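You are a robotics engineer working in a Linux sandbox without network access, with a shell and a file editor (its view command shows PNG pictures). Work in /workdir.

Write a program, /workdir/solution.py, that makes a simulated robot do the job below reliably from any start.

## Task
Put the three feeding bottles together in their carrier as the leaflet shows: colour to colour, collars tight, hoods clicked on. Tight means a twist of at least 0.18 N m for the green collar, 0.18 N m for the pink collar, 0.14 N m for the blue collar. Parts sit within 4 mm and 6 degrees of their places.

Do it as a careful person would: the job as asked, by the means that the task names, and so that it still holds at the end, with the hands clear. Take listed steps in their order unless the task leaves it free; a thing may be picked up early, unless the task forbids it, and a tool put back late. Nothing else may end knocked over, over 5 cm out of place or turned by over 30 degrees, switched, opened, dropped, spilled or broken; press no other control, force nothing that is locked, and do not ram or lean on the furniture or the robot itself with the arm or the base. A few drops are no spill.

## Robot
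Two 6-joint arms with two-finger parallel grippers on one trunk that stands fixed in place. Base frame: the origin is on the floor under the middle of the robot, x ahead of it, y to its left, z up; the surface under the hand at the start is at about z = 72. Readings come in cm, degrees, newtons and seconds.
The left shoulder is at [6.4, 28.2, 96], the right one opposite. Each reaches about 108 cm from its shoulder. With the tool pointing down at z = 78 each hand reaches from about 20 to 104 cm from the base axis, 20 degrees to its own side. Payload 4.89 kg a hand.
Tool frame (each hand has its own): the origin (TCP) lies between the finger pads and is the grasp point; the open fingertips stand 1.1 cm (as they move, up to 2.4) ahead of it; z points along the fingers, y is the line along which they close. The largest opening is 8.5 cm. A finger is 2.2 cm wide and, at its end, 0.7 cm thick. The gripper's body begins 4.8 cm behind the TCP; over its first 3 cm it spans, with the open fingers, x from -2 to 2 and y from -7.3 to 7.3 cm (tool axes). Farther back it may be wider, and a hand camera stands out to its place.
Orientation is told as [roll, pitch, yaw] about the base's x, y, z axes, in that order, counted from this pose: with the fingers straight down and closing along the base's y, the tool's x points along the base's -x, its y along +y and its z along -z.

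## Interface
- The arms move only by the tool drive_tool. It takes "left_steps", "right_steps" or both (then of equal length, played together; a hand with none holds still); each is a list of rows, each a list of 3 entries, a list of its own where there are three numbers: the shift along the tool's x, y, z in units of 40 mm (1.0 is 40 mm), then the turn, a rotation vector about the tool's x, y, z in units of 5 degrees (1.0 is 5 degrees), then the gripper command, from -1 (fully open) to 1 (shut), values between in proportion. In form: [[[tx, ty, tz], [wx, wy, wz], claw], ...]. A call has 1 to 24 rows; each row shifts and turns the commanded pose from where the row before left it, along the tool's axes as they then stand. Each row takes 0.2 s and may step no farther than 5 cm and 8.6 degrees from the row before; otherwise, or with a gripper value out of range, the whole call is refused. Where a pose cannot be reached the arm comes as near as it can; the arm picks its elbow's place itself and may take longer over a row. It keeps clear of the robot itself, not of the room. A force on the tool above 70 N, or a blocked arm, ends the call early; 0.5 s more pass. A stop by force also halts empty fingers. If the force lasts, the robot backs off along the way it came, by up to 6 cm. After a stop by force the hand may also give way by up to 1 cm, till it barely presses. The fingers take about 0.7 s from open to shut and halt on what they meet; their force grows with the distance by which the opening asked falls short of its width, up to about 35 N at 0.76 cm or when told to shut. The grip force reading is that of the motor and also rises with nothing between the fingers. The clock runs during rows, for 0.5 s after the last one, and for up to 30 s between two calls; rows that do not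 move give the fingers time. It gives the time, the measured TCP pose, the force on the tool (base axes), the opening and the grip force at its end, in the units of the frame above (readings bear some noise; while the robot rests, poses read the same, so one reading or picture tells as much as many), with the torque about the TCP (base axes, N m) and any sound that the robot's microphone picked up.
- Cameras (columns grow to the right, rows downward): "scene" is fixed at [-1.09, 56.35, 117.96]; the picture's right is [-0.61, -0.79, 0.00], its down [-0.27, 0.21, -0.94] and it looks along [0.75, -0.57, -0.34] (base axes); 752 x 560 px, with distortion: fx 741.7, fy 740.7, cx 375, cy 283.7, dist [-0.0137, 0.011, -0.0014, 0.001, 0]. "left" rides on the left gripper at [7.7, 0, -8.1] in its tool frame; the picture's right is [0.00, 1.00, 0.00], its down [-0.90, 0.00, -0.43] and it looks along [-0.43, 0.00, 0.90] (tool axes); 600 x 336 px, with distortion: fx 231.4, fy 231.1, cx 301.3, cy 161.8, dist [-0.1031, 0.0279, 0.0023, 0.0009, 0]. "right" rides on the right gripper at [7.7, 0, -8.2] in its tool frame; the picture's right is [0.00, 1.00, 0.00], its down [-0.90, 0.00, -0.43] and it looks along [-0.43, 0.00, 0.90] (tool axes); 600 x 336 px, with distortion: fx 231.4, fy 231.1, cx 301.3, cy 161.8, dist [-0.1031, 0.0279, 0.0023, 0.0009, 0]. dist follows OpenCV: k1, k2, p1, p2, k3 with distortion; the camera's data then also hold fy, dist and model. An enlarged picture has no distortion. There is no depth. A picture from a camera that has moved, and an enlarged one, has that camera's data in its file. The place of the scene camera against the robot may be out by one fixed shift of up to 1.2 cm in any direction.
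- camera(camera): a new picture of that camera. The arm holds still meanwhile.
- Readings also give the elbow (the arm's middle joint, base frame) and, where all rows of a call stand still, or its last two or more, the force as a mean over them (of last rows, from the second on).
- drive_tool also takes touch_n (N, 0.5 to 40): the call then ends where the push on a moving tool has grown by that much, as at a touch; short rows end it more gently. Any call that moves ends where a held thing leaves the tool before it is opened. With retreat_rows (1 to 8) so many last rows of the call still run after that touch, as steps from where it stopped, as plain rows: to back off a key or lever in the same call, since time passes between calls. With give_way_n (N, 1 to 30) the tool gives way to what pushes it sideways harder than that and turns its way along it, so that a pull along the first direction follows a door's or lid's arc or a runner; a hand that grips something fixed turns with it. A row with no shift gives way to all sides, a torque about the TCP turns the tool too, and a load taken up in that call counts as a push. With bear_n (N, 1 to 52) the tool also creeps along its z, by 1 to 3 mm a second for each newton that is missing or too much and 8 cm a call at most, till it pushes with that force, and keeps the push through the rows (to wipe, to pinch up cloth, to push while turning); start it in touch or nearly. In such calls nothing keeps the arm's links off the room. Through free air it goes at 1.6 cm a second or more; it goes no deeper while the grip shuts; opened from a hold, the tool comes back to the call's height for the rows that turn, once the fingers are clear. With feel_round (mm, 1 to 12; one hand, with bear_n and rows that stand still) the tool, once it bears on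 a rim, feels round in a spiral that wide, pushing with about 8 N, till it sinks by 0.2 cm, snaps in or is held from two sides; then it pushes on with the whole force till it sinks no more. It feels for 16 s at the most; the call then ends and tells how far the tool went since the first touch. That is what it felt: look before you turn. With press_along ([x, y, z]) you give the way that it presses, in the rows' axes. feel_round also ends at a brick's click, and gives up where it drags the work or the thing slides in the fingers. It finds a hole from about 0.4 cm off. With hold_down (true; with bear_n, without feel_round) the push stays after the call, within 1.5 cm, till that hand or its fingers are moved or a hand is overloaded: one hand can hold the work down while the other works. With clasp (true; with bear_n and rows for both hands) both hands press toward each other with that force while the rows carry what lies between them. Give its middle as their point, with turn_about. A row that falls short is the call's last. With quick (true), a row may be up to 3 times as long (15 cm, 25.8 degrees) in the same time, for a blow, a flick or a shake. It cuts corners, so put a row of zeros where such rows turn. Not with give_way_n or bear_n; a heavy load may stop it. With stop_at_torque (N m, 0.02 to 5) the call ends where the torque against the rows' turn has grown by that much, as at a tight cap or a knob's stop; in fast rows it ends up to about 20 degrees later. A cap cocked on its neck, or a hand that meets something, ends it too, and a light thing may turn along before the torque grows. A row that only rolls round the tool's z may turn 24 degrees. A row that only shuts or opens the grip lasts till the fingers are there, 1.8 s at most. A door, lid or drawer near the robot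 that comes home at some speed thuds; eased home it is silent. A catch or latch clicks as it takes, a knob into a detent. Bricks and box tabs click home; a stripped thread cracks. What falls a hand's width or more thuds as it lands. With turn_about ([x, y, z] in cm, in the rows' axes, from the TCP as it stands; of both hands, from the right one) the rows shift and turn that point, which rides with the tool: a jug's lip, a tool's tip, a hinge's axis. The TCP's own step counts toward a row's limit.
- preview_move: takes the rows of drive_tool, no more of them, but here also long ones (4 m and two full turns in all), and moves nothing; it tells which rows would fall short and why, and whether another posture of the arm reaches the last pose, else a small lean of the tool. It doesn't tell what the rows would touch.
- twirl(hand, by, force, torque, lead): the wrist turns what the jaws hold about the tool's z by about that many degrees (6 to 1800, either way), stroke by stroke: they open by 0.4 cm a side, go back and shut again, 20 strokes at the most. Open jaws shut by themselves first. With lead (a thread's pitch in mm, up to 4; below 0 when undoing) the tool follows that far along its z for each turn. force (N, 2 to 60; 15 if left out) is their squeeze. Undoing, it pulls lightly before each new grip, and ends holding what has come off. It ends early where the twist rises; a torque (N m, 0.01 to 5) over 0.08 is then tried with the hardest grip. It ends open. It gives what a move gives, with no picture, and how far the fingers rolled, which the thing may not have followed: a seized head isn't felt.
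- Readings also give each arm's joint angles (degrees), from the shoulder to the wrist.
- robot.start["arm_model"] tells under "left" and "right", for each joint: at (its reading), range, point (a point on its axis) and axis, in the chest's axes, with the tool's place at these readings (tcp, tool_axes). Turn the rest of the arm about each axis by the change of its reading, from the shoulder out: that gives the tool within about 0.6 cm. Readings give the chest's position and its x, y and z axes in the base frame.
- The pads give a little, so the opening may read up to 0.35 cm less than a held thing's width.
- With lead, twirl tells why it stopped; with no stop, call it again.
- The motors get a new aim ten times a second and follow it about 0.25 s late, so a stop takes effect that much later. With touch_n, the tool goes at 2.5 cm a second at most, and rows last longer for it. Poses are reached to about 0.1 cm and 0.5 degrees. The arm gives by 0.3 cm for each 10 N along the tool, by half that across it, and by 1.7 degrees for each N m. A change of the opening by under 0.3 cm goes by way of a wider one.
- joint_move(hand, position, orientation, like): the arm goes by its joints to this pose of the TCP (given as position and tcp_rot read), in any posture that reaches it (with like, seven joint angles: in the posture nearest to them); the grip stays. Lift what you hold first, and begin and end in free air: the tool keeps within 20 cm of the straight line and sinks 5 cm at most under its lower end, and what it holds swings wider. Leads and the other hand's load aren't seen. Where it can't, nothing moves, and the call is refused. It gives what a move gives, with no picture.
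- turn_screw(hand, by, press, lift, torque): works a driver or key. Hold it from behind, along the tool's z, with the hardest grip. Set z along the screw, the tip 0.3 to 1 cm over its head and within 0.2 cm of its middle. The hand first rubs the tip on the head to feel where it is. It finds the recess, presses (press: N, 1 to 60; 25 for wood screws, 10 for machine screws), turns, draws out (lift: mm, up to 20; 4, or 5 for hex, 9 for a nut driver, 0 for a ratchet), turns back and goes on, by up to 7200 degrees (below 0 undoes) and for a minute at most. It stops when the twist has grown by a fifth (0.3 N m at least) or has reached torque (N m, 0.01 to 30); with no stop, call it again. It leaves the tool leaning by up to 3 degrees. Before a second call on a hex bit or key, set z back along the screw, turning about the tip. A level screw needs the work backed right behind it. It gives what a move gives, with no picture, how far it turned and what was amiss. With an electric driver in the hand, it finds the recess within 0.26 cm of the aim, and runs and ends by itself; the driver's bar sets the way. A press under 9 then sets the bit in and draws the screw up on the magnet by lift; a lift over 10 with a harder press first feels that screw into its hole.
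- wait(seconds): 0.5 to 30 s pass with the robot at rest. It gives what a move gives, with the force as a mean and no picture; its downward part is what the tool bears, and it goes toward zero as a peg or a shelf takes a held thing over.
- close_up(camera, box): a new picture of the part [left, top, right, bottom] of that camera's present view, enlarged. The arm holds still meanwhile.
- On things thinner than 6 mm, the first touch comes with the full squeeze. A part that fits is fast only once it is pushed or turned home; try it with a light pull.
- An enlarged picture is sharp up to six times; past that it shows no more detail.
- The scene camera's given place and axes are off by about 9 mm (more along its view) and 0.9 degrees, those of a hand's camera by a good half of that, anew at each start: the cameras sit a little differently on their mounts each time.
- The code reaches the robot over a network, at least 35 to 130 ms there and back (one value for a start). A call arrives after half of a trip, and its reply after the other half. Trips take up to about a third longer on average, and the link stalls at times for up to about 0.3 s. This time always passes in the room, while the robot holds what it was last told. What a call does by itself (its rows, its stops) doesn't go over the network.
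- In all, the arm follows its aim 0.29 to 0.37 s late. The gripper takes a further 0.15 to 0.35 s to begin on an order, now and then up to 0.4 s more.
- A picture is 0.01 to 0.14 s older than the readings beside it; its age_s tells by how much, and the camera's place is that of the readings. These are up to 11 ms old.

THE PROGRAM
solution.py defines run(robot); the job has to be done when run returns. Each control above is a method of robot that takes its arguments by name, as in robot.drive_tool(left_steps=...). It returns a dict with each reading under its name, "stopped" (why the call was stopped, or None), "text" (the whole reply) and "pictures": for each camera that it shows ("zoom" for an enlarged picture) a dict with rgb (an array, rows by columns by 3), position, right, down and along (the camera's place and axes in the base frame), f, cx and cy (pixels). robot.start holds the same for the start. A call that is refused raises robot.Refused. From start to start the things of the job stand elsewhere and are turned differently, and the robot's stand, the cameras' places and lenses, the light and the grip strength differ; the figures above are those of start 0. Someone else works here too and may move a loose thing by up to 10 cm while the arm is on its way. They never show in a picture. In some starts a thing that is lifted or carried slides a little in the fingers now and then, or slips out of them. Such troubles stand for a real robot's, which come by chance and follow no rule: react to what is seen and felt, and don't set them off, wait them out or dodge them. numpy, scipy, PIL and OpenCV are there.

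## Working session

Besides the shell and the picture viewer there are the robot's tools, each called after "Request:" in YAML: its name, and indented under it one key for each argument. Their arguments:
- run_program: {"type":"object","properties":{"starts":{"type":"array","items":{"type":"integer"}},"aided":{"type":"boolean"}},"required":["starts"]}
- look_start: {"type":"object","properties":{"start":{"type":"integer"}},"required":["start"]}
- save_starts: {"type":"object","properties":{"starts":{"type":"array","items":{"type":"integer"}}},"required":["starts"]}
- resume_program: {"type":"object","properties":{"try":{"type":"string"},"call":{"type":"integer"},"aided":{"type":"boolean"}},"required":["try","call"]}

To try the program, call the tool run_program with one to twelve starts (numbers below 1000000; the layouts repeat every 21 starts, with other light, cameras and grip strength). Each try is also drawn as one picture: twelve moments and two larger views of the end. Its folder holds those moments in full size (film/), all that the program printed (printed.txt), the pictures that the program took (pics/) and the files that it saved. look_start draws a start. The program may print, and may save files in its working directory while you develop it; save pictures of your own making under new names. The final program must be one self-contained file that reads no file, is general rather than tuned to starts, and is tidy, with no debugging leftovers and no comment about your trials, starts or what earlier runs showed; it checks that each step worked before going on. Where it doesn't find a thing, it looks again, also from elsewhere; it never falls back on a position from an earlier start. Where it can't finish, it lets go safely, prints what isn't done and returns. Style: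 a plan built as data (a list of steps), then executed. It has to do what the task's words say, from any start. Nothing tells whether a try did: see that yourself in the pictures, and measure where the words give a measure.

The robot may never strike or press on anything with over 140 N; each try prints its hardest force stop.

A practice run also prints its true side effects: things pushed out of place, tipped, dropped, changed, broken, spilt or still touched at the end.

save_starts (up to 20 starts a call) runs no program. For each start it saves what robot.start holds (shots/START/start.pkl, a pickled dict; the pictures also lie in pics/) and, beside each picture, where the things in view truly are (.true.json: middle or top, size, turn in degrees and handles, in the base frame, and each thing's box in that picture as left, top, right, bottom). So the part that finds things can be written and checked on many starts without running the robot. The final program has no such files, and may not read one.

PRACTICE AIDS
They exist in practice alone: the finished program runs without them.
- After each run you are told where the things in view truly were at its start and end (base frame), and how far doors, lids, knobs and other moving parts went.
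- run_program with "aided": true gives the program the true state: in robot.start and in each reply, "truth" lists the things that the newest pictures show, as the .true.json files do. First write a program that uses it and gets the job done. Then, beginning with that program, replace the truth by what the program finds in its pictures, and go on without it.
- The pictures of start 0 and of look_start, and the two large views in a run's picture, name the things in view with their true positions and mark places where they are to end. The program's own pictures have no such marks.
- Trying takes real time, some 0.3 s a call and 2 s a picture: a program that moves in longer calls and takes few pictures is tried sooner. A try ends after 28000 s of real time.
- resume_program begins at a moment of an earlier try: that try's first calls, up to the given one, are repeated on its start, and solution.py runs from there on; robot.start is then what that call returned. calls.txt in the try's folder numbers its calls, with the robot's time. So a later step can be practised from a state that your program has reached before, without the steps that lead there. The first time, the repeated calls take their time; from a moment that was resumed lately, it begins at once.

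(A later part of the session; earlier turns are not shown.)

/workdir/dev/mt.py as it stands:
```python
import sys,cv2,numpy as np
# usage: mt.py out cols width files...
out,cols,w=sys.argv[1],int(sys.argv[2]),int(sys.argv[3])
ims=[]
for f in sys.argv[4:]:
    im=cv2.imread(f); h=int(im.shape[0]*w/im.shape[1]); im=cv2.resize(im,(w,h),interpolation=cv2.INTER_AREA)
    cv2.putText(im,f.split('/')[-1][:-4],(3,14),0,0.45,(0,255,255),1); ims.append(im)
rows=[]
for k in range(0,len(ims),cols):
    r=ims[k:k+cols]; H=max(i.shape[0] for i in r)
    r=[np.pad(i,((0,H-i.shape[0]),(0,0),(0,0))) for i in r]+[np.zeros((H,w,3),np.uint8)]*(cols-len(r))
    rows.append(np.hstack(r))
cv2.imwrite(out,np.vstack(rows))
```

Request:
run_program:
  starts: [20,1026,1021,1022,1027,1023,1017,1010]
  aided: false

```text
start 20: the program ran to its end; ended at 1346 s after 859 calls; force stops 0; side effects: none; picture: runs/026_start20/film.png
truly, at the start (base frame, cm): green feeding bottle middle [92.4, 28.7, 74.6], turned -92.0 degrees; vent tube middle [52.6, 37.7, 73.2], turned 139.0 degrees; teat middle [83.2, 14.9, 75.0], turned 81.0 degrees; pink feeding bottle middle [76.1, 37.3, 78.6], turned 72.0 degrees; vent tube middle [68.3, 36.0, 74.1], turned 17.0 degrees; teat middle [54.3, -0.8, 75.0], turned -40.0 degrees; blue feeding bottle middle [63.2, -4.1, 78.6], turned 53.0 degrees; vent tube middle [63.5, 14.9, 74.2], turned 12.0 degrees; teat middle [57.1, 13.5, 75.0], turned 78.0 degrees; green collar middle [69.3, -37.7, 73.0], turned -102.0 degrees; green hood middle [61.5, -20.3, 75.5], turned 104.0 degrees; pink collar middle [76.9, -37.1, 73.5], turned 94.0 degrees; pink hood middle [54.8, -32.5, 75.5], turned -147.0 degrees; blue collar middle [59.5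, -13.0, 74.0], turned -90.0 degrees; blue hood middle [51.3, -22.0, 75.1], turned -80.0 degrees; grey draining board middle [68.5, 2.0, 74.7], turned -90.0 degrees
truly, at the end (base frame, cm): green feeding bottle middle [74.6, 10.1, 79.2], turned -112.0 degrees; teat middle [74.6, -6.3, 87.1], turned -174.0 degrees; pink feeding bottle middle [74.6, 1.9, 79.2], turned 26.0 degrees; vent tube middle [74.6, 10.1, 81.6], turned 85.0 degrees; blue feeding bottle middle [74.6, -6.3, 79.2], turned 98.0 degrees; teat middle [74.6, 10.1, 87.1], turned 33.0 degrees; green collar middle [74.6, 10.1, 84.7], turned -148.0 degrees; green hood middle [74.6, 10.1, 87.5], turned 89.0 degrees; pink collar middle [74.6, 1.9, 84.7], turned 28.0 degrees; pink hood middle [74.6, 1.9, 87.5], turned -56.0 degrees; blue collar middle [74.6, -6.3, 84.7], turned 97.0 degrees; blue hood middle [74.6, -6.3, 87.5], turned -54.0 degrees
Trying to put the bottle at the green mark: there is no way to bring the green bottle to its place.
Trying to put the tube at the blue mark: the amber teat has been moved.
The green collar is tight at 0.40 N m.
The pink collar is tight at 0.52 N m.
The blue collar is tight at 0.36 N m.
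All three bottles are put together.

start 1026: the program ran to its end; ended at 1444 s after 904 calls; force stops 0; side effects: none; picture: runs/026_start1026/film.png
truly, at the start (base frame, cm): green feeding bottle middle [69.4, 20.2, 78.6], turned -14.0 degrees; vent tube middle [75.4, 36.1, 73.2], turned -125.0 degrees; teat middle [57.6, 42.0, 74.0], turned 56.0 degrees; pink feeding bottle middle [64.2, 37.4, 78.6], turned -90.0 degrees; vent tube middle [43.3, 4.4, 73.7], turned 107.0 degrees; teat middle [42.4, 23.6, 74.7], turned -137.0 degrees; blue feeding bottle middle [54.1, 33.4, 78.6], turned 50.0 degrees; vent tube middle [72.9, 5.0, 73.6], turned 41.0 degrees; teat middle [42.1, -22.9, 74.6], turned -50.0 degrees; green collar middle [53.3, 11.0, 74.0], turned 133.0 degrees; green hood middle [54.1, -4.9, 75.5], turned -3.0 degrees; pink collar middle [41.9, -36.6, 73.5], turned 123.0 degrees; pink hood middle [57.0, -30.1, 75.5], turned -97.0 degrees; blue collar middle [46.3, -7.2, 74.0], turned -46.0 degrees; blue hood middle [70.5, -16.4, 75.5], turned 51.0 degrees; bottle carrier middle [63.9, 2.0, 74.9], turned -90.0 degrees
truly, at the end (base frame, cm): green feeding bottle middle [64.6, 10.3, 79.2], turned -25.0 degrees; teat middle [64.6, 10.3, 87.1], turned -62.0 degrees; pink feeding bottle middle [64.6, 1.9, 79.2], turned -137.0 degrees; teat middle [64.6, -6.1, 87.1], turned -102.0 degrees; blue feeding bottle middle [64.5, -6.2, 79.2], turned -40.0 degrees; green collar middle [64.6, 10.3, 84.7], turned 165.0 degrees; green hood middle [64.6, 10.3, 87.5], turned 26.0 degrees; pink collar middle [64.6, 1.9, 84.7], turned -50.0 degrees; pink hood middle [64.6, 1.9, 87.5], turned -70.0 degrees; blue collar middle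 [64.5, -6.2, 84.7], turned -104.0 degrees; blue hood middle [64.5, -6.2, 87.5], turned 16.0 degrees
Trying to clear space: the white tube needs another grasp.
The green collar is tight at 0.45 N m.
Trying to tighten the collar at the pink mark: the pink bottle in the carrier is not where it was.
The pink collar is tight at 0.48 N m.
The blue collar is tight at 0.50 N m.
All three bottles are put together.

start 1021: the program ran to its end; ended at 1259 s after 814 calls; force stops 0; side effects: none; picture: runs/026_start1021/film.png
truly, at the start (base frame, cm): green feeding bottle middle [45.7, 23.1, 78.6], turned 84.0 degrees; vent tube middle [45.9, 14.0, 74.2], turned -163.0 degrees; teat middle [31.8, 24.9, 74.5], turned -171.0 degrees; pink feeding bottle middle [54.3, 32.1, 77.6], turned -69.0 degrees; vent tube middle [37.3, 30.9, 76.3], turned -9.0 degrees; teat middle [43.7, -24.4, 75.0], turned 5.0 degrees; blue feeding bottle middle [33.8, 7.3, 78.6], turned -21.0 degrees; vent tube middle [62.4, 25.1, 73.6], turned 120.0 degrees; teat middle [32.1, -15.4, 74.6], turned 161.0 degrees; green collar middle [52.3, -49.3, 73.0], turned 27.0 degrees; green hood middle [43.4, -49.4, 74.5], turned 176.0 degrees; pink collar middle [51.2, -27.9, 74.0], turned 121.0 degrees; pink hood middle [32.0, -38.0, 75.2], turned 171.0 degrees; blue collar middle [31.7, -1.7, 73.6], turned -114.0 degrees; blue hood middle [65.6, -38.9, 75.1], turned -164.0 degrees; bottle leaflet middle [77.2, -6.7, 85.3], turned -91.0 degrees
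truly, at the end (base frame, cm): green feeding bottle middle [54.4, 0.3, 79.2], turned 52.0 degrees; teat middle [54.5, -16.2, 87.1], turned -135.0 degrees; pink feeding bottle middle [54.4, -8.0, 79.2], turned -116.0 degrees; blue feeding bottle middle [54.4, -16.2, 79.2], turned -69.0 degrees; green collar middle [54.4, 0.3, 84.7], turned -67.0 degrees; green hood middle [54.4, 0.3, 87.5], turned -165.0 degrees; pink collar middle [54.4, -8.0, 84.7], turned 71.0 degrees; pink hood middle [54.4, -8.0, 87.5], turned 3.0 degrees; blue collar middle [54.4, -16.2, 84.7], turned 25.0 degrees; blue hood middle [54.4, -16.2, 87.5], turned 15.0 degrees
Trying to put the teat at the pink mark: the amber teat needs another grasp.
The green collar is tight at 0.41 N m.
The pink collar is tight at 0.48 N m.
The blue collar is tight at 0.36 N m.
All three bottles are put together.

start 1022: the program ran to its end; ended at 1200 s after 790 calls; force stops 0; side effects: none; picture: runs/026_start1022/film.png
truly, at the start (base frame, cm): green feeding bottle middle [41.5, 43.3, 77.6], turned 151.0 degrees; vent tube middle [47.5, 31.9, 74.2], turned 104.0 degrees; teat middle [39.0, 14.8, 75.0], turned -114.0 degrees; pink feeding bottle middle [68.2, 38.1, 78.6], turned -84.0 degrees; vent tube middle [41.7, 3.2, 74.2], turned 0.0 degrees; teat middle [36.8, -13.9, 74.5], turned 11.0 degrees; blue feeding bottle middle [64.3, 21.6, 78.6], turned 37.0 degrees; vent tube middle [55.1, 43.9, 76.3], turned 165.0 degrees; teat middle [48.8, 26.1, 75.0], turned -135.0 degrees; green collar middle [43.5, -6.4, 74.0], turned -27.0 degrees; green hood middle [64.3, -31.9, 75.5], turned -116.0 degrees; pink collar middle [56.2, -35.8, 73.8], turned 12.0 degrees; pink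 hood middle [54.9, -22.1, 75.5], turned -135.0 degrees; blue collar middle [44.1, -30.7, 74.0], turned 68.0 degrees; blue hood middle [64.8, -17.1, 75.5], turned -175.0 degrees; bottle carrier middle [58.9, 2.0, 74.9], turned -90.0 degrees
truly, at the end (base frame, cm): green feeding bottle middle [59.4, 10.3, 79.2], turned 140.0 degrees; teat middle [59.5, 2.0, 87.1], turned 122.0 degrees; pink feeding bottle middle [59.5, 2.0, 79.2], turned -130.0 degrees; teat middle [59.4, -6.2, 87.1], turned -4.0 degrees; blue feeding bottle middle [59.4, -6.2, 79.2], turned -8.0 degrees; green collar middle [59.4, 10.3, 84.7], turned -86.0 degrees; green hood middle [59.4, 10.3, 87.5], turned -74.0 degrees; pink collar middle [59.5, 2.0, 84.7], turned 104.0 degrees; pink hood middle [59.5, 2.0, 87.5], turned -104.0 degrees; blue collar middle [59.4, -6.2, 84.7], turned -3.0 degrees; blue hood middle [59.4, -6.2, 87.5], turned -174.0 degrees
The green collar is tight at 0.51 N m.
The pink collar is tight at 0.50 N m.
The blue collar is tight at 0.43 N m.
All three bottles are put together.

start 1027: the program ran to its end; ended at 1417 s after 943 calls; force stops 0; side effects: none; picture: runs/026_start1027/film.png
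truly, at the start (base frame, cm): green feeding bottle middle [48.8, 16.9, 78.6], turned -23.0 degrees; vent tube middle [59.2, 38.2, 74.2], turned 126.0 degrees; teat middle [50.4, 41.7, 75.0], turned -24.0 degrees; pink feeding bottle middle [56.3, 27.2, 78.6], turned -8.0 degrees; vent tube middle [63.9, 45.3, 76.3], turned 78.0 degrees; teat middle [46.0, -20.0, 75.0], turned -112.0 degrees; blue feeding bottle middle [49.4, 28.8, 78.6], turned -180.0 degrees; vent tube middle [66.0, 38.2, 73.6], turned 90.0 degrees; teat middle [61.0, -11.0, 75.0], turned 115.0 degrees; green collar middle [48.2, -9.1, 74.0], turned -160.0 degrees; green hood middle [71.3, -19.7, 75.0], turned -68.0 degrees; pink collar middle [37.3, -22.9, 73.7], turned 127.0 degrees; pink hood middle [51.2, -32.1, 75.1], turned 131.0 degrees; blue collar middle [38.6, -4.0, 74.0], turned 91.0 degrees; blue hood middle [41.1, -32.9, 75.0], turned -97.0 degrees; bottle carrier middle [58.9, 7.0, 74.9], turned -90.0 degrees
truly, at the end (base frame, cm): green feeding bottle middle [59.5, 15.3, 79.2], turned -40.0 degrees; teat middle [59.6, 6.9, 87.1], turned -38.0 degrees; pink feeding bottle middle [59.6, 6.9, 79.2], turned -52.0 degrees; blue feeding bottle middle [59.5, -1.2, 79.2], turned 135.0 degrees; teat middle [59.6, -1.2, 87.1], turned 98.0 degrees; green collar middle [59.5, 15.3, 84.7], turned 166.0 degrees; green hood middle [59.5, 15.3, 87.5], turned 45.0 degrees; pink collar middle [59.6, 6.9, 84.7], turned 130.0 degrees; pink hood middle [59.6, 6.9, 87.5], turned 71.0 degrees; blue collar middle [59.5, -1.2, 84.7], turned -9.0 degrees; blue hood middle [59.5, -1.2, 87.5], turned -136.0 degrees
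Trying to put the tube at the pink mark: the white tube is not in its place.
Trying to put the tube at the pink mark: there is no way to bring the white tube to its place.
Trying to put the teat at the green mark: the amber teat is not where it was.
The green collar is tight at 0.42 N m.
The pink collar is tight at 0.43 N m.
The blue collar is tight at 0.40 N m.
All three bottles are put together.

start 1023: the program ran to its end; ended at 1253 s after 824 calls; force stops 0; side effects: none; picture: runs/026_start1023/film.png
truly, at the start (base frame, cm): green feeding bottle middle [53.1, 27.4, 77.6], turned 7.0 degrees; vent tube middle [38.0, 1.4, 76.3], turned 42.0 degrees; teat middle [49.1, -26.0, 75.0], turned 5.0 degrees; pink feeding bottle middle [56.8, 16.8, 78.6], turned -123.0 degrees; vent tube middle [64.3, 26.2, 76.3], turned -105.0 degrees; teat middle [48.8, -17.1, 75.0], turned -77.0 degrees; blue feeding bottle middle [39.8, 27.8, 77.6], turned -60.0 degrees; vent tube middle [41.6, 8.6, 74.2], turned 4.0 degrees; teat middle [44.6, -7.6, 75.0], turned 95.0 degrees; green collar middle [37.9, -25.6, 73.8], turned -161.0 degrees; green hood middle [36.5, -49.8, 75.0], turned 171.0 degrees; pink collar middle [44.6, -39.0, 74.0], turned 68.0 degrees; pink hood middle [52.2, -45.0, 75.5], turned -166.0 degrees; blue collar middle [37.3, -12.1, 73.7], turned 95.0 degrees; blue hood middle [63.6, -48.2, 75.5], turned 113.0 degrees; bottle carrier middle [58.9, -13.0, 74.9], turned -90.0 degrees
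truly, at the end (base frame, cm): green feeding bottle middle [59.6, -4.9, 79.2], turned -22.0 degrees; vent tube middle [59.6, -13.0, 81.6], turned 12.0 degrees; teat middle [59.6, -4.9, 87.1], turned 31.0 degrees; pink feeding bottle middle [59.6, -13.0, 79.2], turned -168.0 degrees; teat middle [59.6, -13.0, 87.1], turned -94.0 degrees; blue feeding bottle middle [59.5, -21.2, 79.2], turned -108.0 degrees; vent tube middle [59.6, -21.2, 81.6], turned 54.0 degrees; teat middle [59.5, -21.1, 87.1], turned 89.0 degrees; green collar middle [59.6, -4.9, 84.7], turned -149.0 degrees; green hood middle [59.6, -4.9, 87.5], turned -150.0 degrees; pink collar middle [59.6, -13.0, 84.7], turned 6.0 degrees; pink hood middle [59.6, -13.0, 87.5], turned -135.0 degrees; blue collar middle [59.5, -21.2, 84.7], turned 52.0 degrees; blue hood middle [59.5, -21.2, 87.5], turned 139.0 degrees
Trying to put the tube at the blue mark: there is no way to bring the white tube to its place.
The green collar is tight at 0.41 N m.
The pink collar is tight at 0.47 N m.
The blue collar is tight at 0.39 N m.
All three bottles are put together.

start 1017: the program ran to its end; ended at 1307 s after 815 calls; force stops 0; side effects: none; picture: runs/026_start1017/film.png
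truly, at the start (base frame, cm): green feeding bottle middle [49.1, 27.4, 77.6], turned -129.0 degrees; vent tube middle [35.5, -2.3, 76.3], turned 130.0 degrees; teat middle [49.8, 18.4, 75.0], turned -179.0 degrees; pink feeding bottle middle [76.8, 13.0, 74.6], turned 91.0 degrees; vent tube middle [56.5, 27.6, 76.3], turned -95.0 degrees; teat middle [36.6, -40.1, 74.0], turned -101.0 degrees; blue feeding bottle middle [60.4, 6.3, 78.6], turned 17.0 degrees; vent tube middle [68.3, -6.6, 73.7], turned -149.0 degrees; teat middle [36.0, -17.6, 74.0], turned -134.0 degrees; green collar middle [52.8, -38.5, 74.0], turned -114.0 degrees; green hood middle [36.2, -49.3, 75.0], turned -12.0 degrees; pink collar middle [49.2, -47.9, 74.0], turned 79.0 degrees; pink hood middle [45.1, -7.2, 75.5], turned -27.0 degrees; blue collar middle [44.5, -15.9, 74.0], turned 0.0 degrees; blue hood middle [66.8, -47.7, 75.5], turned 140.0 degrees; bottle carrier middle [58.9, -13.0, 74.9], turned -90.0 degrees
truly, at the end (base frame, cm): green feeding bottle middle [59.6, -4.9, 79.2], turned -151.0 degrees; teat middle [59.7, -4.8, 87.1], turned 158.0 degrees; pink feeding bottle middle [59.6, -13.1, 79.2], turned 0.0 degrees; teat middle [59.4, -21.1, 87.1], turned -96.0 degrees; blue feeding bottle middle [59.5, -21.2, 79.2], turned -31.0 degrees; teat middle [59.5, -13.1, 87.1], turned -124.0 degrees; green collar middle [59.6, -4.9, 84.7], turned 176.0 degrees; green hood middle [59.6, -4.9, 87.5], turned 36.0 degrees; pink collar middle [59.6, -13.1, 84.7], turned 35.0 degrees; pink hood middle [59.6, -13.1, 87.5], turned -72.0 degrees; blue collar middle [59.5, -21.2, 84.7], turned -57.0 degrees; blue hood middle [59.5, -21.2, 87.5], turned 167.0 degrees
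Trying to put the bottle at the pink mark: there is no way to bring the pink bottle to its place.
The green collar is tight at 0.49 N m.
The pink collar is tight at 0.41 N m.
The blue collar is tight at 0.36 N m.
All three bottles are put together.

start 1010: the program ran to its end; ended at 1248 s after 835 calls; force stops 0; side effects: none; picture: runs/026_start1010/film.png
truly, at the start (base frame, cm): green feeding bottle middle [67.4, 21.0, 78.6], turned -107.0 degrees; vent tube middle [40.6, 4.8, 76.3], turned 27.0 degrees; teat middle [72.7, 12.3, 75.0], turned -15.0 degrees; pink feeding bottle middle [43.8, 32.8, 78.6], turned -109.0 degrees; vent tube middle [48.6, 10.4, 74.2], turned -6.0 degrees; teat middle [47.9, -13.2, 75.0], turned 126.0 degrees; blue feeding bottle middle [66.6, 47.5, 74.6], turned 173.0 degrees; vent tube middle [56.2, 31.1, 74.2], turned -72.0 degrees; teat middle [61.7, -22.1, 75.0], turned 15.0 degrees; green collar middle [69.2, -33.5, 74.0], turned -127.0 degrees; green hood middle [47.9, -39.6, 74.5], turned -114.0 degrees; pink collar middle [41.7, -6.6, 73.6], turned -174.0 degrees; pink hood middle [41.0, -26.2, 75.0], turned -164.0 degrees; blue collar middle [41.5, 17.5, 73.6], turned -121.0 degrees; blue hood middle [72.4, -24.7, 75.5], turned 178.0 degrees; bottle carrier middle [63.9, 2.0, 74.9], turned -90.0 degrees
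truly, at the end (base frame, cm): green feeding bottle middle [64.5, 10.3, 79.2], turned -121.0 degrees; teat middle [64.5, -6.0, 87.1], turned -20.0 degrees; pink feeding bottle middle [64.6, 2.1, 79.2], turned -153.0 degrees; blue feeding bottle middle [64.5, -6.1, 79.2], turned 102.0 degrees; green collar middle [64.5, 10.3, 84.7], turned -99.0 degrees; green hood middle [64.5, 10.3, 87.5], turned -83.0 degrees; pink collar middle [64.6, 2.1, 84.7], turned -150.0 degrees; pink hood middle [64.6, 2.1, 87.5], turned 14.0 degrees; blue collar middle [64.5, -6.1, 84.7], turned 170.0 degrees; blue hood middle [64.5, -6.1, 87.5], turned -151.0 degrees
The green collar is tight at 0.42 N m.
The pink collar is tight at 0.43 N m.
The blue collar is tight at 0.39 N m.
All three bottles are put together.
```

```bash
cd /workdir; md5sum solution.py; ls runs | tail -12; ls runs/026_start1027; cat runs/026_start1027/printed.txt; ls runs/026_start1027/film; ls runs/026_start1027/pics | wc -l
```

```text
2ce60cc0d2fda1734f171246f1d05eb6  solution.py
025_start32
025_start33
025_start38
025_start49
026_start1010
026_start1017
026_start1021
026_start1022
026_start1023
026_start1026
026_start1027
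026_start20
calls.txt
film
film.png
pics
printed.txt
solution.py
Trying to put the tube at the pink mark: the white tube is not in its place.
Trying to put the tube at the pink mark: there is no way to bring the white tube to its place.
Trying to put the teat at the green mark: the amber teat is not where it was.
The green collar is tight at 0.42 N m.
The pink collar is tight at 0.43 N m.
The blue collar is tight at 0.40 N m.
All three bottles are put together.
00_0s.png
01_39s.png
02_101s.png
03_155s.png
04_219s.png
05_311s.png
06_498s.png
07_683s.png
08_891s.png
09_1041s.png
10_1217s.png
11_1417s.png
456
```

```bash
cd /workdir; wc -l runs/026_start1027/calls.txt
```

```text
943 runs/026_start1027/calls.txt
```

View /workdir/runs/026_start1027/film.png

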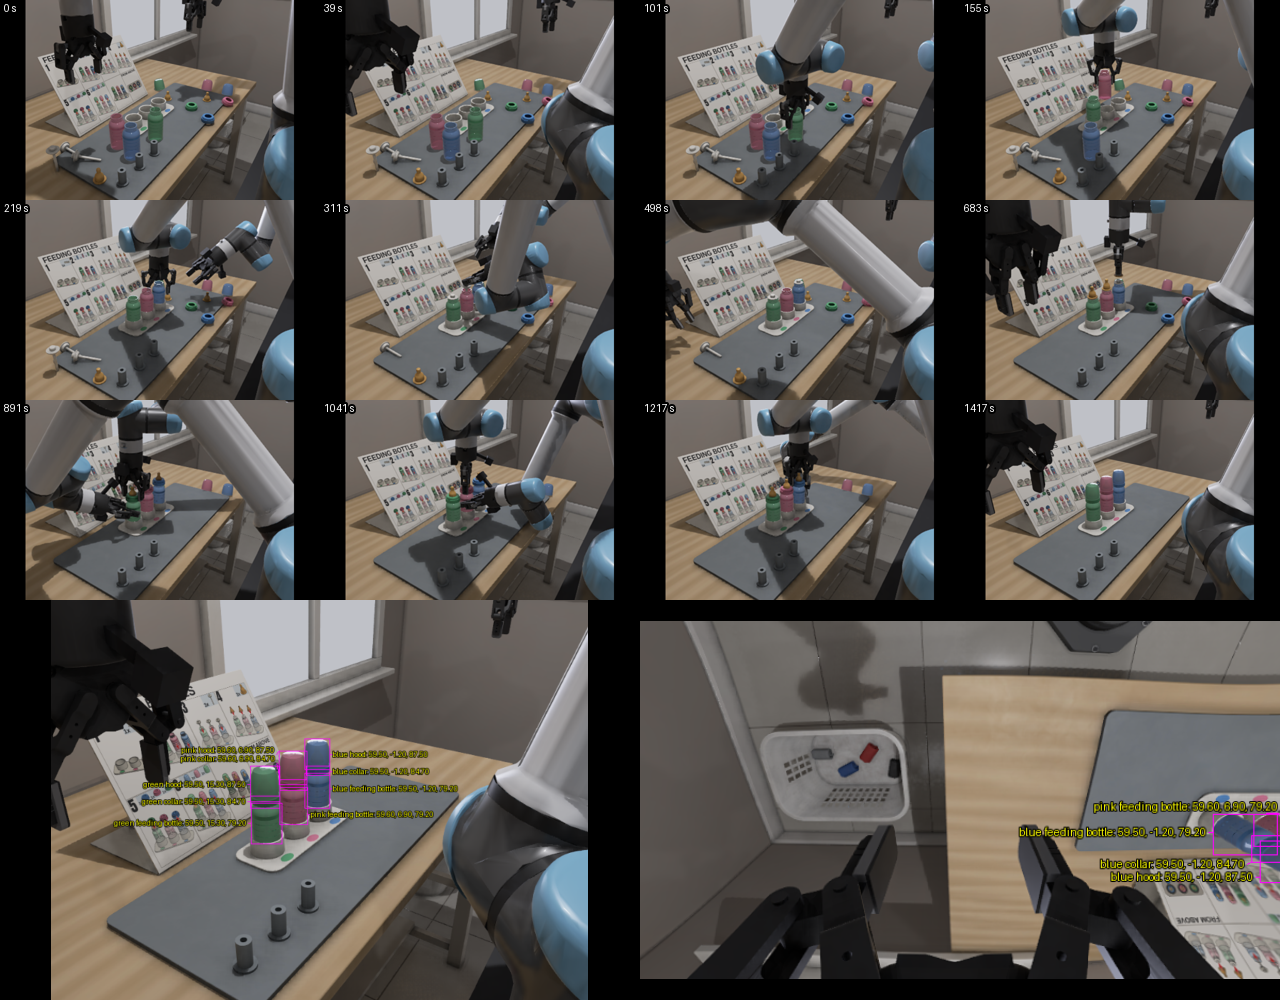

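```bash
cd /workdir; head -5 runs/026_start1027/calls.txt | cut -c1-400; grep -n -i -E "heard|stopped|left the|slid" runs/026_start1027/calls.txt | cut -c1-260 | head -40
```

```text
1 0.1 s preview_move
2 3.0 s drive_tool
3 3.1 s preview_move
4 6.0 s drive_tool
5 6.1 s camera
```

```bash
cd /workdir; awk '$2>225 && $2<660' runs/026_start1027/calls.txt | grep -v preview_move | awk '{printf "%s:%s:%s ", $1,$2,substr($4,1,5)} END{print ""}' | fold -w 220; ls runs/026_start1027/pics | sed -n 1,400p | grep png | tr '\n' ' ' | fold -w 220
```

```text
192:226.4:drive 193:227.6:drive 195:231.3:drive 196:231.4:camer 197:231.5:close 198:233.3:drive 199:233.4:close 200:234.8:drive 201:236.4:drive 202:237.5:drive 203:238.6:drive 204:239.7:drive 205:241.0:drive 206:242.9:dr
ive 208:247.1:drive 209:247.1:close 210:248.4:drive 212:252.5:drive 213:252.6:close 214:252.7:close 215:252.8:close 216:254.0:drive 217:255.1:drive 218:258.8:drive 219:259.9:drive 220:261.0:drive 221:262.1:drive 222:264.
9:drive 223:266.2:drive 224:268.3:drive 225:268.4:close 226:268.5:close 228:272.6:drive 230:275.9:drive 231:275.9:camer 232:276.1:close 233:278.0:drive 234:278.1:close 235:279.5:drive 236:281.6:drive 237:282.7:drive 238:
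283.8:drive 239:284.9:drive 240:287.0:drive 241:288.9:drive 243:294.1:drive 244:294.2:close 245:295.7:drive 247:300.0:drive 248:301.1:drive 249:301.2:close 250:301.4:close 251:301.5:close 252:302.6:drive 253:303.7:drive 
254:307.4:drive 255:308.5:drive 256:309.6:drive 257:310.7:drive 258:313.6:drive 259:314.9:drive 260:317.2:drive 261:317.3:close 262:317.4:close 264:321.7:drive 266:325.1:drive 267:325.2:camer 269:327.4:drive 270:327.5:ca
mer 272:330.1:drive 273:330.2:camer 275:332.4:drive 276:332.5:camer 278:335.4:drive 280:337.8:drive 281:337.9:camer 283:340.0:drive 284:340.1:camer 286:342.7:drive 287:342.8:camer 289:345.0:drive 290:345.1:camer 292:380.
1:drive 293:380.2:close 294:381.9:drive 295:382.0:close 296:383.4:drive 297:385.1:drive 298:386.1:drive 299:388.2:drive 300:390.1:drive 302:396.5:drive 304:400.1:drive 305:403.7:drive 306:405.2:drive 307:407.3:drive 309:
411.9:drive 311:413.8:drive 312:413.9:camer 314:416.1:drive 315:416.2:camer 317:418.6:drive 318:418.7:camer 320:420.9:drive 321:421.0:camer 323:423.8:drive 325:426.2:drive 326:426.3:camer 328:428.5:drive 329:428.6:camer 
331:431.0:drive 332:431.1:camer 334:433.3:drive 335:433.4:camer 337:445.8:drive 338:445.9:close 339:447.7:drive 340:447.7:close 341:449.1:drive 342:451.0:drive 343:452.1:drive 344:453.2:drive 345:454.3:drive 346:456.3:dr
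ive 347:458.2:drive 349:463.6:drive 350:463.7:close 351:465.6:drive 353:469.9:drive 354:470.0:close 355:470.1:close 356:470.2:close 357:471.4:drive 358:472.5:drive 359:476.2:drive 360:477.3:drive 361:478.4:drive 362:481.
3:drive 363:482.6:drive 364:485.0:drive 365:485.1:close 366:485.2:close 368:489.6:drive 370:493.8:drive 372:497.6:drive 373:497.7:camer 374:497.8:close 375:499.6:drive 376:499.7:close 377:501.0:drive 378:503.1:drive 379:
504.2:drive 380:505.5:drive 381:507.4:drive 383:514.0:drive 384:514.1:close 385:515.6:drive 387:519.9:drive 388:520.0:close 389:520.1:close 390:520.2:close 391:521.4:drive 392:522.5:drive 393:526.2:drive 394:527.3:drive 
395:530.1:drive 396:531.4:drive 397:533.7:drive 398:533.8:close 399:533.9:close 401:538.2:drive 403:542.0:drive 404:542.0:camer 405:542.1:close 406:543.9:drive 407:544.0:close 409:546.6:drive 410:546.7:camer 412:548.9:dr
ive 413:549.0:camer 415:551.4:drive 416:551.5:camer 418:553.8:drive 419:553.9:camer 421:556.7:drive 423:559.1:drive 424:559.2:camer 426:561.4:drive 427:561.5:camer 429:563.9:drive 430:564.0:camer 432:566.2:drive 433:566.
3:camer 435:576.9:drive 436:577.0:close 437:578.7:drive 438:578.8:close 439:580.1:drive 440:582.8:drive 441:583.9:drive 442:585.0:drive 443:586.1:drive 444:587.4:drive 445:589.3:drive 447:593.7:drive 448:593.8:close 449:
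595.0:drive 451:599.1:drive 452:599.2:close 453:599.4:close 454:599.5:close 455:600.6:drive 456:601.7:drive 457:602.8:drive 458:603.9:drive 459:607.0:drive 460:608.3:drive 461:610.9:drive 462:611.0:close 463:611.1:close 
465:615.2:drive 467:620.1:drive 469:622.7:drive 470:622.8:camer 471:622.9:close 472:624.6:drive 473:624.7:close 474:626.1:drive 475:628.8:drive 476:629.9:drive 477:631.2:drive 478:633.1:drive 480:637.5:drive 481:637.6:cl
ose 482:638.9:drive 484:643.4:drive 485:643.5:close 486:643.6:close 487:643.7:close 488:644.9:drive 489:646.0:drive 490:647.1:drive 491:648.2:drive 492:651.1:drive 493:652.4:drive 494:655.1:drive 495:655.2:close 496:655.
3:close 498:659.5:drive 
000_left.png 000_right.png 000_scene.png 006_left.png 009_left.png 013_left.png 016_left.png 017_zoom.png 018_zoom.png 019_zoom.png 022_left.png 024_zoom.png 025_zoom.png 026_zoom.png 029_left.png 030_zoom.png 031_zoom.p
ng 032_zoom.png 036_left.png 037_zoom.png 038_zoom.png 039_zoom.png 042_left.png 043_zoom.png 044_zoom.png 045_zoom.png 049_left.png 050_zoom.png 051_zoom.png 052_zoom.png 058_right.png 061_right.png 064_right.png 065_zo
om.png 066_zoom.png 068_zoom.png 071_right.png 072_zoom.png 073_zoom.png 074_zoom.png 078_right.png 079_zoom.png 080_zoom.png 081_zoom.png 084_right.png 085_zoom.png 086_zoom.png 087_zoom.png 091_right.png 092_zoom.png 0
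93_zoom.png 094_zoom.png 097_right.png 098_zoom.png 099_zoom.png 100_zoom.png 107_left.png 108_zoom.png 110_zoom.png 120_zoom.png 125_zoom.png 126_zoom.png 127_zoom.png 137_zoom.png 138_zoom.png 144_left.png 145_zoom.png
 147_zoom.png 159_zoom.png 163_zoom.png 164_zoom.png 165_zoom.png 175_zoom.png 176_zoom.png 182_left.png 183_zoom.png 186_zoom.png 196_zoom.png 200_zoom.png 202_zoom.png 203_zoom.png 213_zoom.png 214_zoom.png 221_left.pn
g 222_zoom.png 224_zoom.png 235_zoom.png 239_zoom.png 240_zoom.png 241_zoom.png 252_zoom.png 253_zoom.png 259_left.png 260_zoom.png 262_zoom.png 273_zoom.png 278_zoom.png 279_zoom.png 280_zoom.png 291_zoom.png 292_zoom.p
ng 297_left.png 301_left.png 304_left.png 307_left.png 312_right.png 315_right.png 318_right.png 322_right.png 326_zoom.png 328_zoom.png 346_left.png 349_left.png 353_left.png 356_left.png 361_right.png 364_right.png 367
_right.png 370_right.png 374_zoom.png 376_zoom.png 386_zoom.png 391_zoom.png 392_zoom.png 393_zoom.png 402_zoom.png 403_zoom.png 411_left.png 412_zoom.png 414_zoom.png 422_zoom.png 426_zoom.png 427_zoom.png 428_zoom.png 
437_zoom.png 438_zoom.png 443_left.png 444_zoom.png 446_zoom.png 449_left.png 452_left.png 455_left.png 458_left.png 464_right.png 467_right.png 470_right.png 473_right.png 476_zoom.png 478_zoom.png 489_zoom.png 493_zoom
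.png 494_zoom.png 495_zoom.png 503_zoom.png 504_zoom.png 512_left.png 513_zoom.png 515_zoom.png 523_zoom.png 527_zoom.png 528_zoom.png 529_zoom.png 538_zoom.png 539_zoom.png 546_right.png 547_zoom.png 549_zoom.png 558_zo
om.png 563_zoom.png 564_zoom.png 565_zoom.png 575_zoom.png 576_zoom.png 581_right.png 582_zoom.png 584_zoom.png 595_zoom.png 599_zoom.png 600_zoom.png 601_zoom.png 610_zoom.png 611_zoom.png 616_right.png 617_zoom.png 619
_zoom.png 630_zoom.png 634_zoom.png 635_zoom.png 636_zoom.png 644_zoom.png 645_zoom.png 650_right.png 651_zoom.png 653_zoom.png 663_zoom.png 667_zoom.png 668_zoom.png 669_zoom.png 678_zoom.png 679_zoom.png 
```

```bash
cd /workdir; P=runs/026_start1027/pics; python3 dev/mt.py /tmp/m1.png 4 400 $P/260_zoom.png $P/273_zoom.png $P/278_zoom.png $P/279_zoom.png $P/291_zoom.png $P/292_zoom.png $P/326_zoom.png $P/328_zoom.png $P/374_zoom.png $P/386_zoom.png $P/402_zoom.png $P/403_zoom.png $P/412_zoom.png $P/422_zoom.png $P/437_zoom.png $P/438_zoom.png
```

```text
(no output)
```

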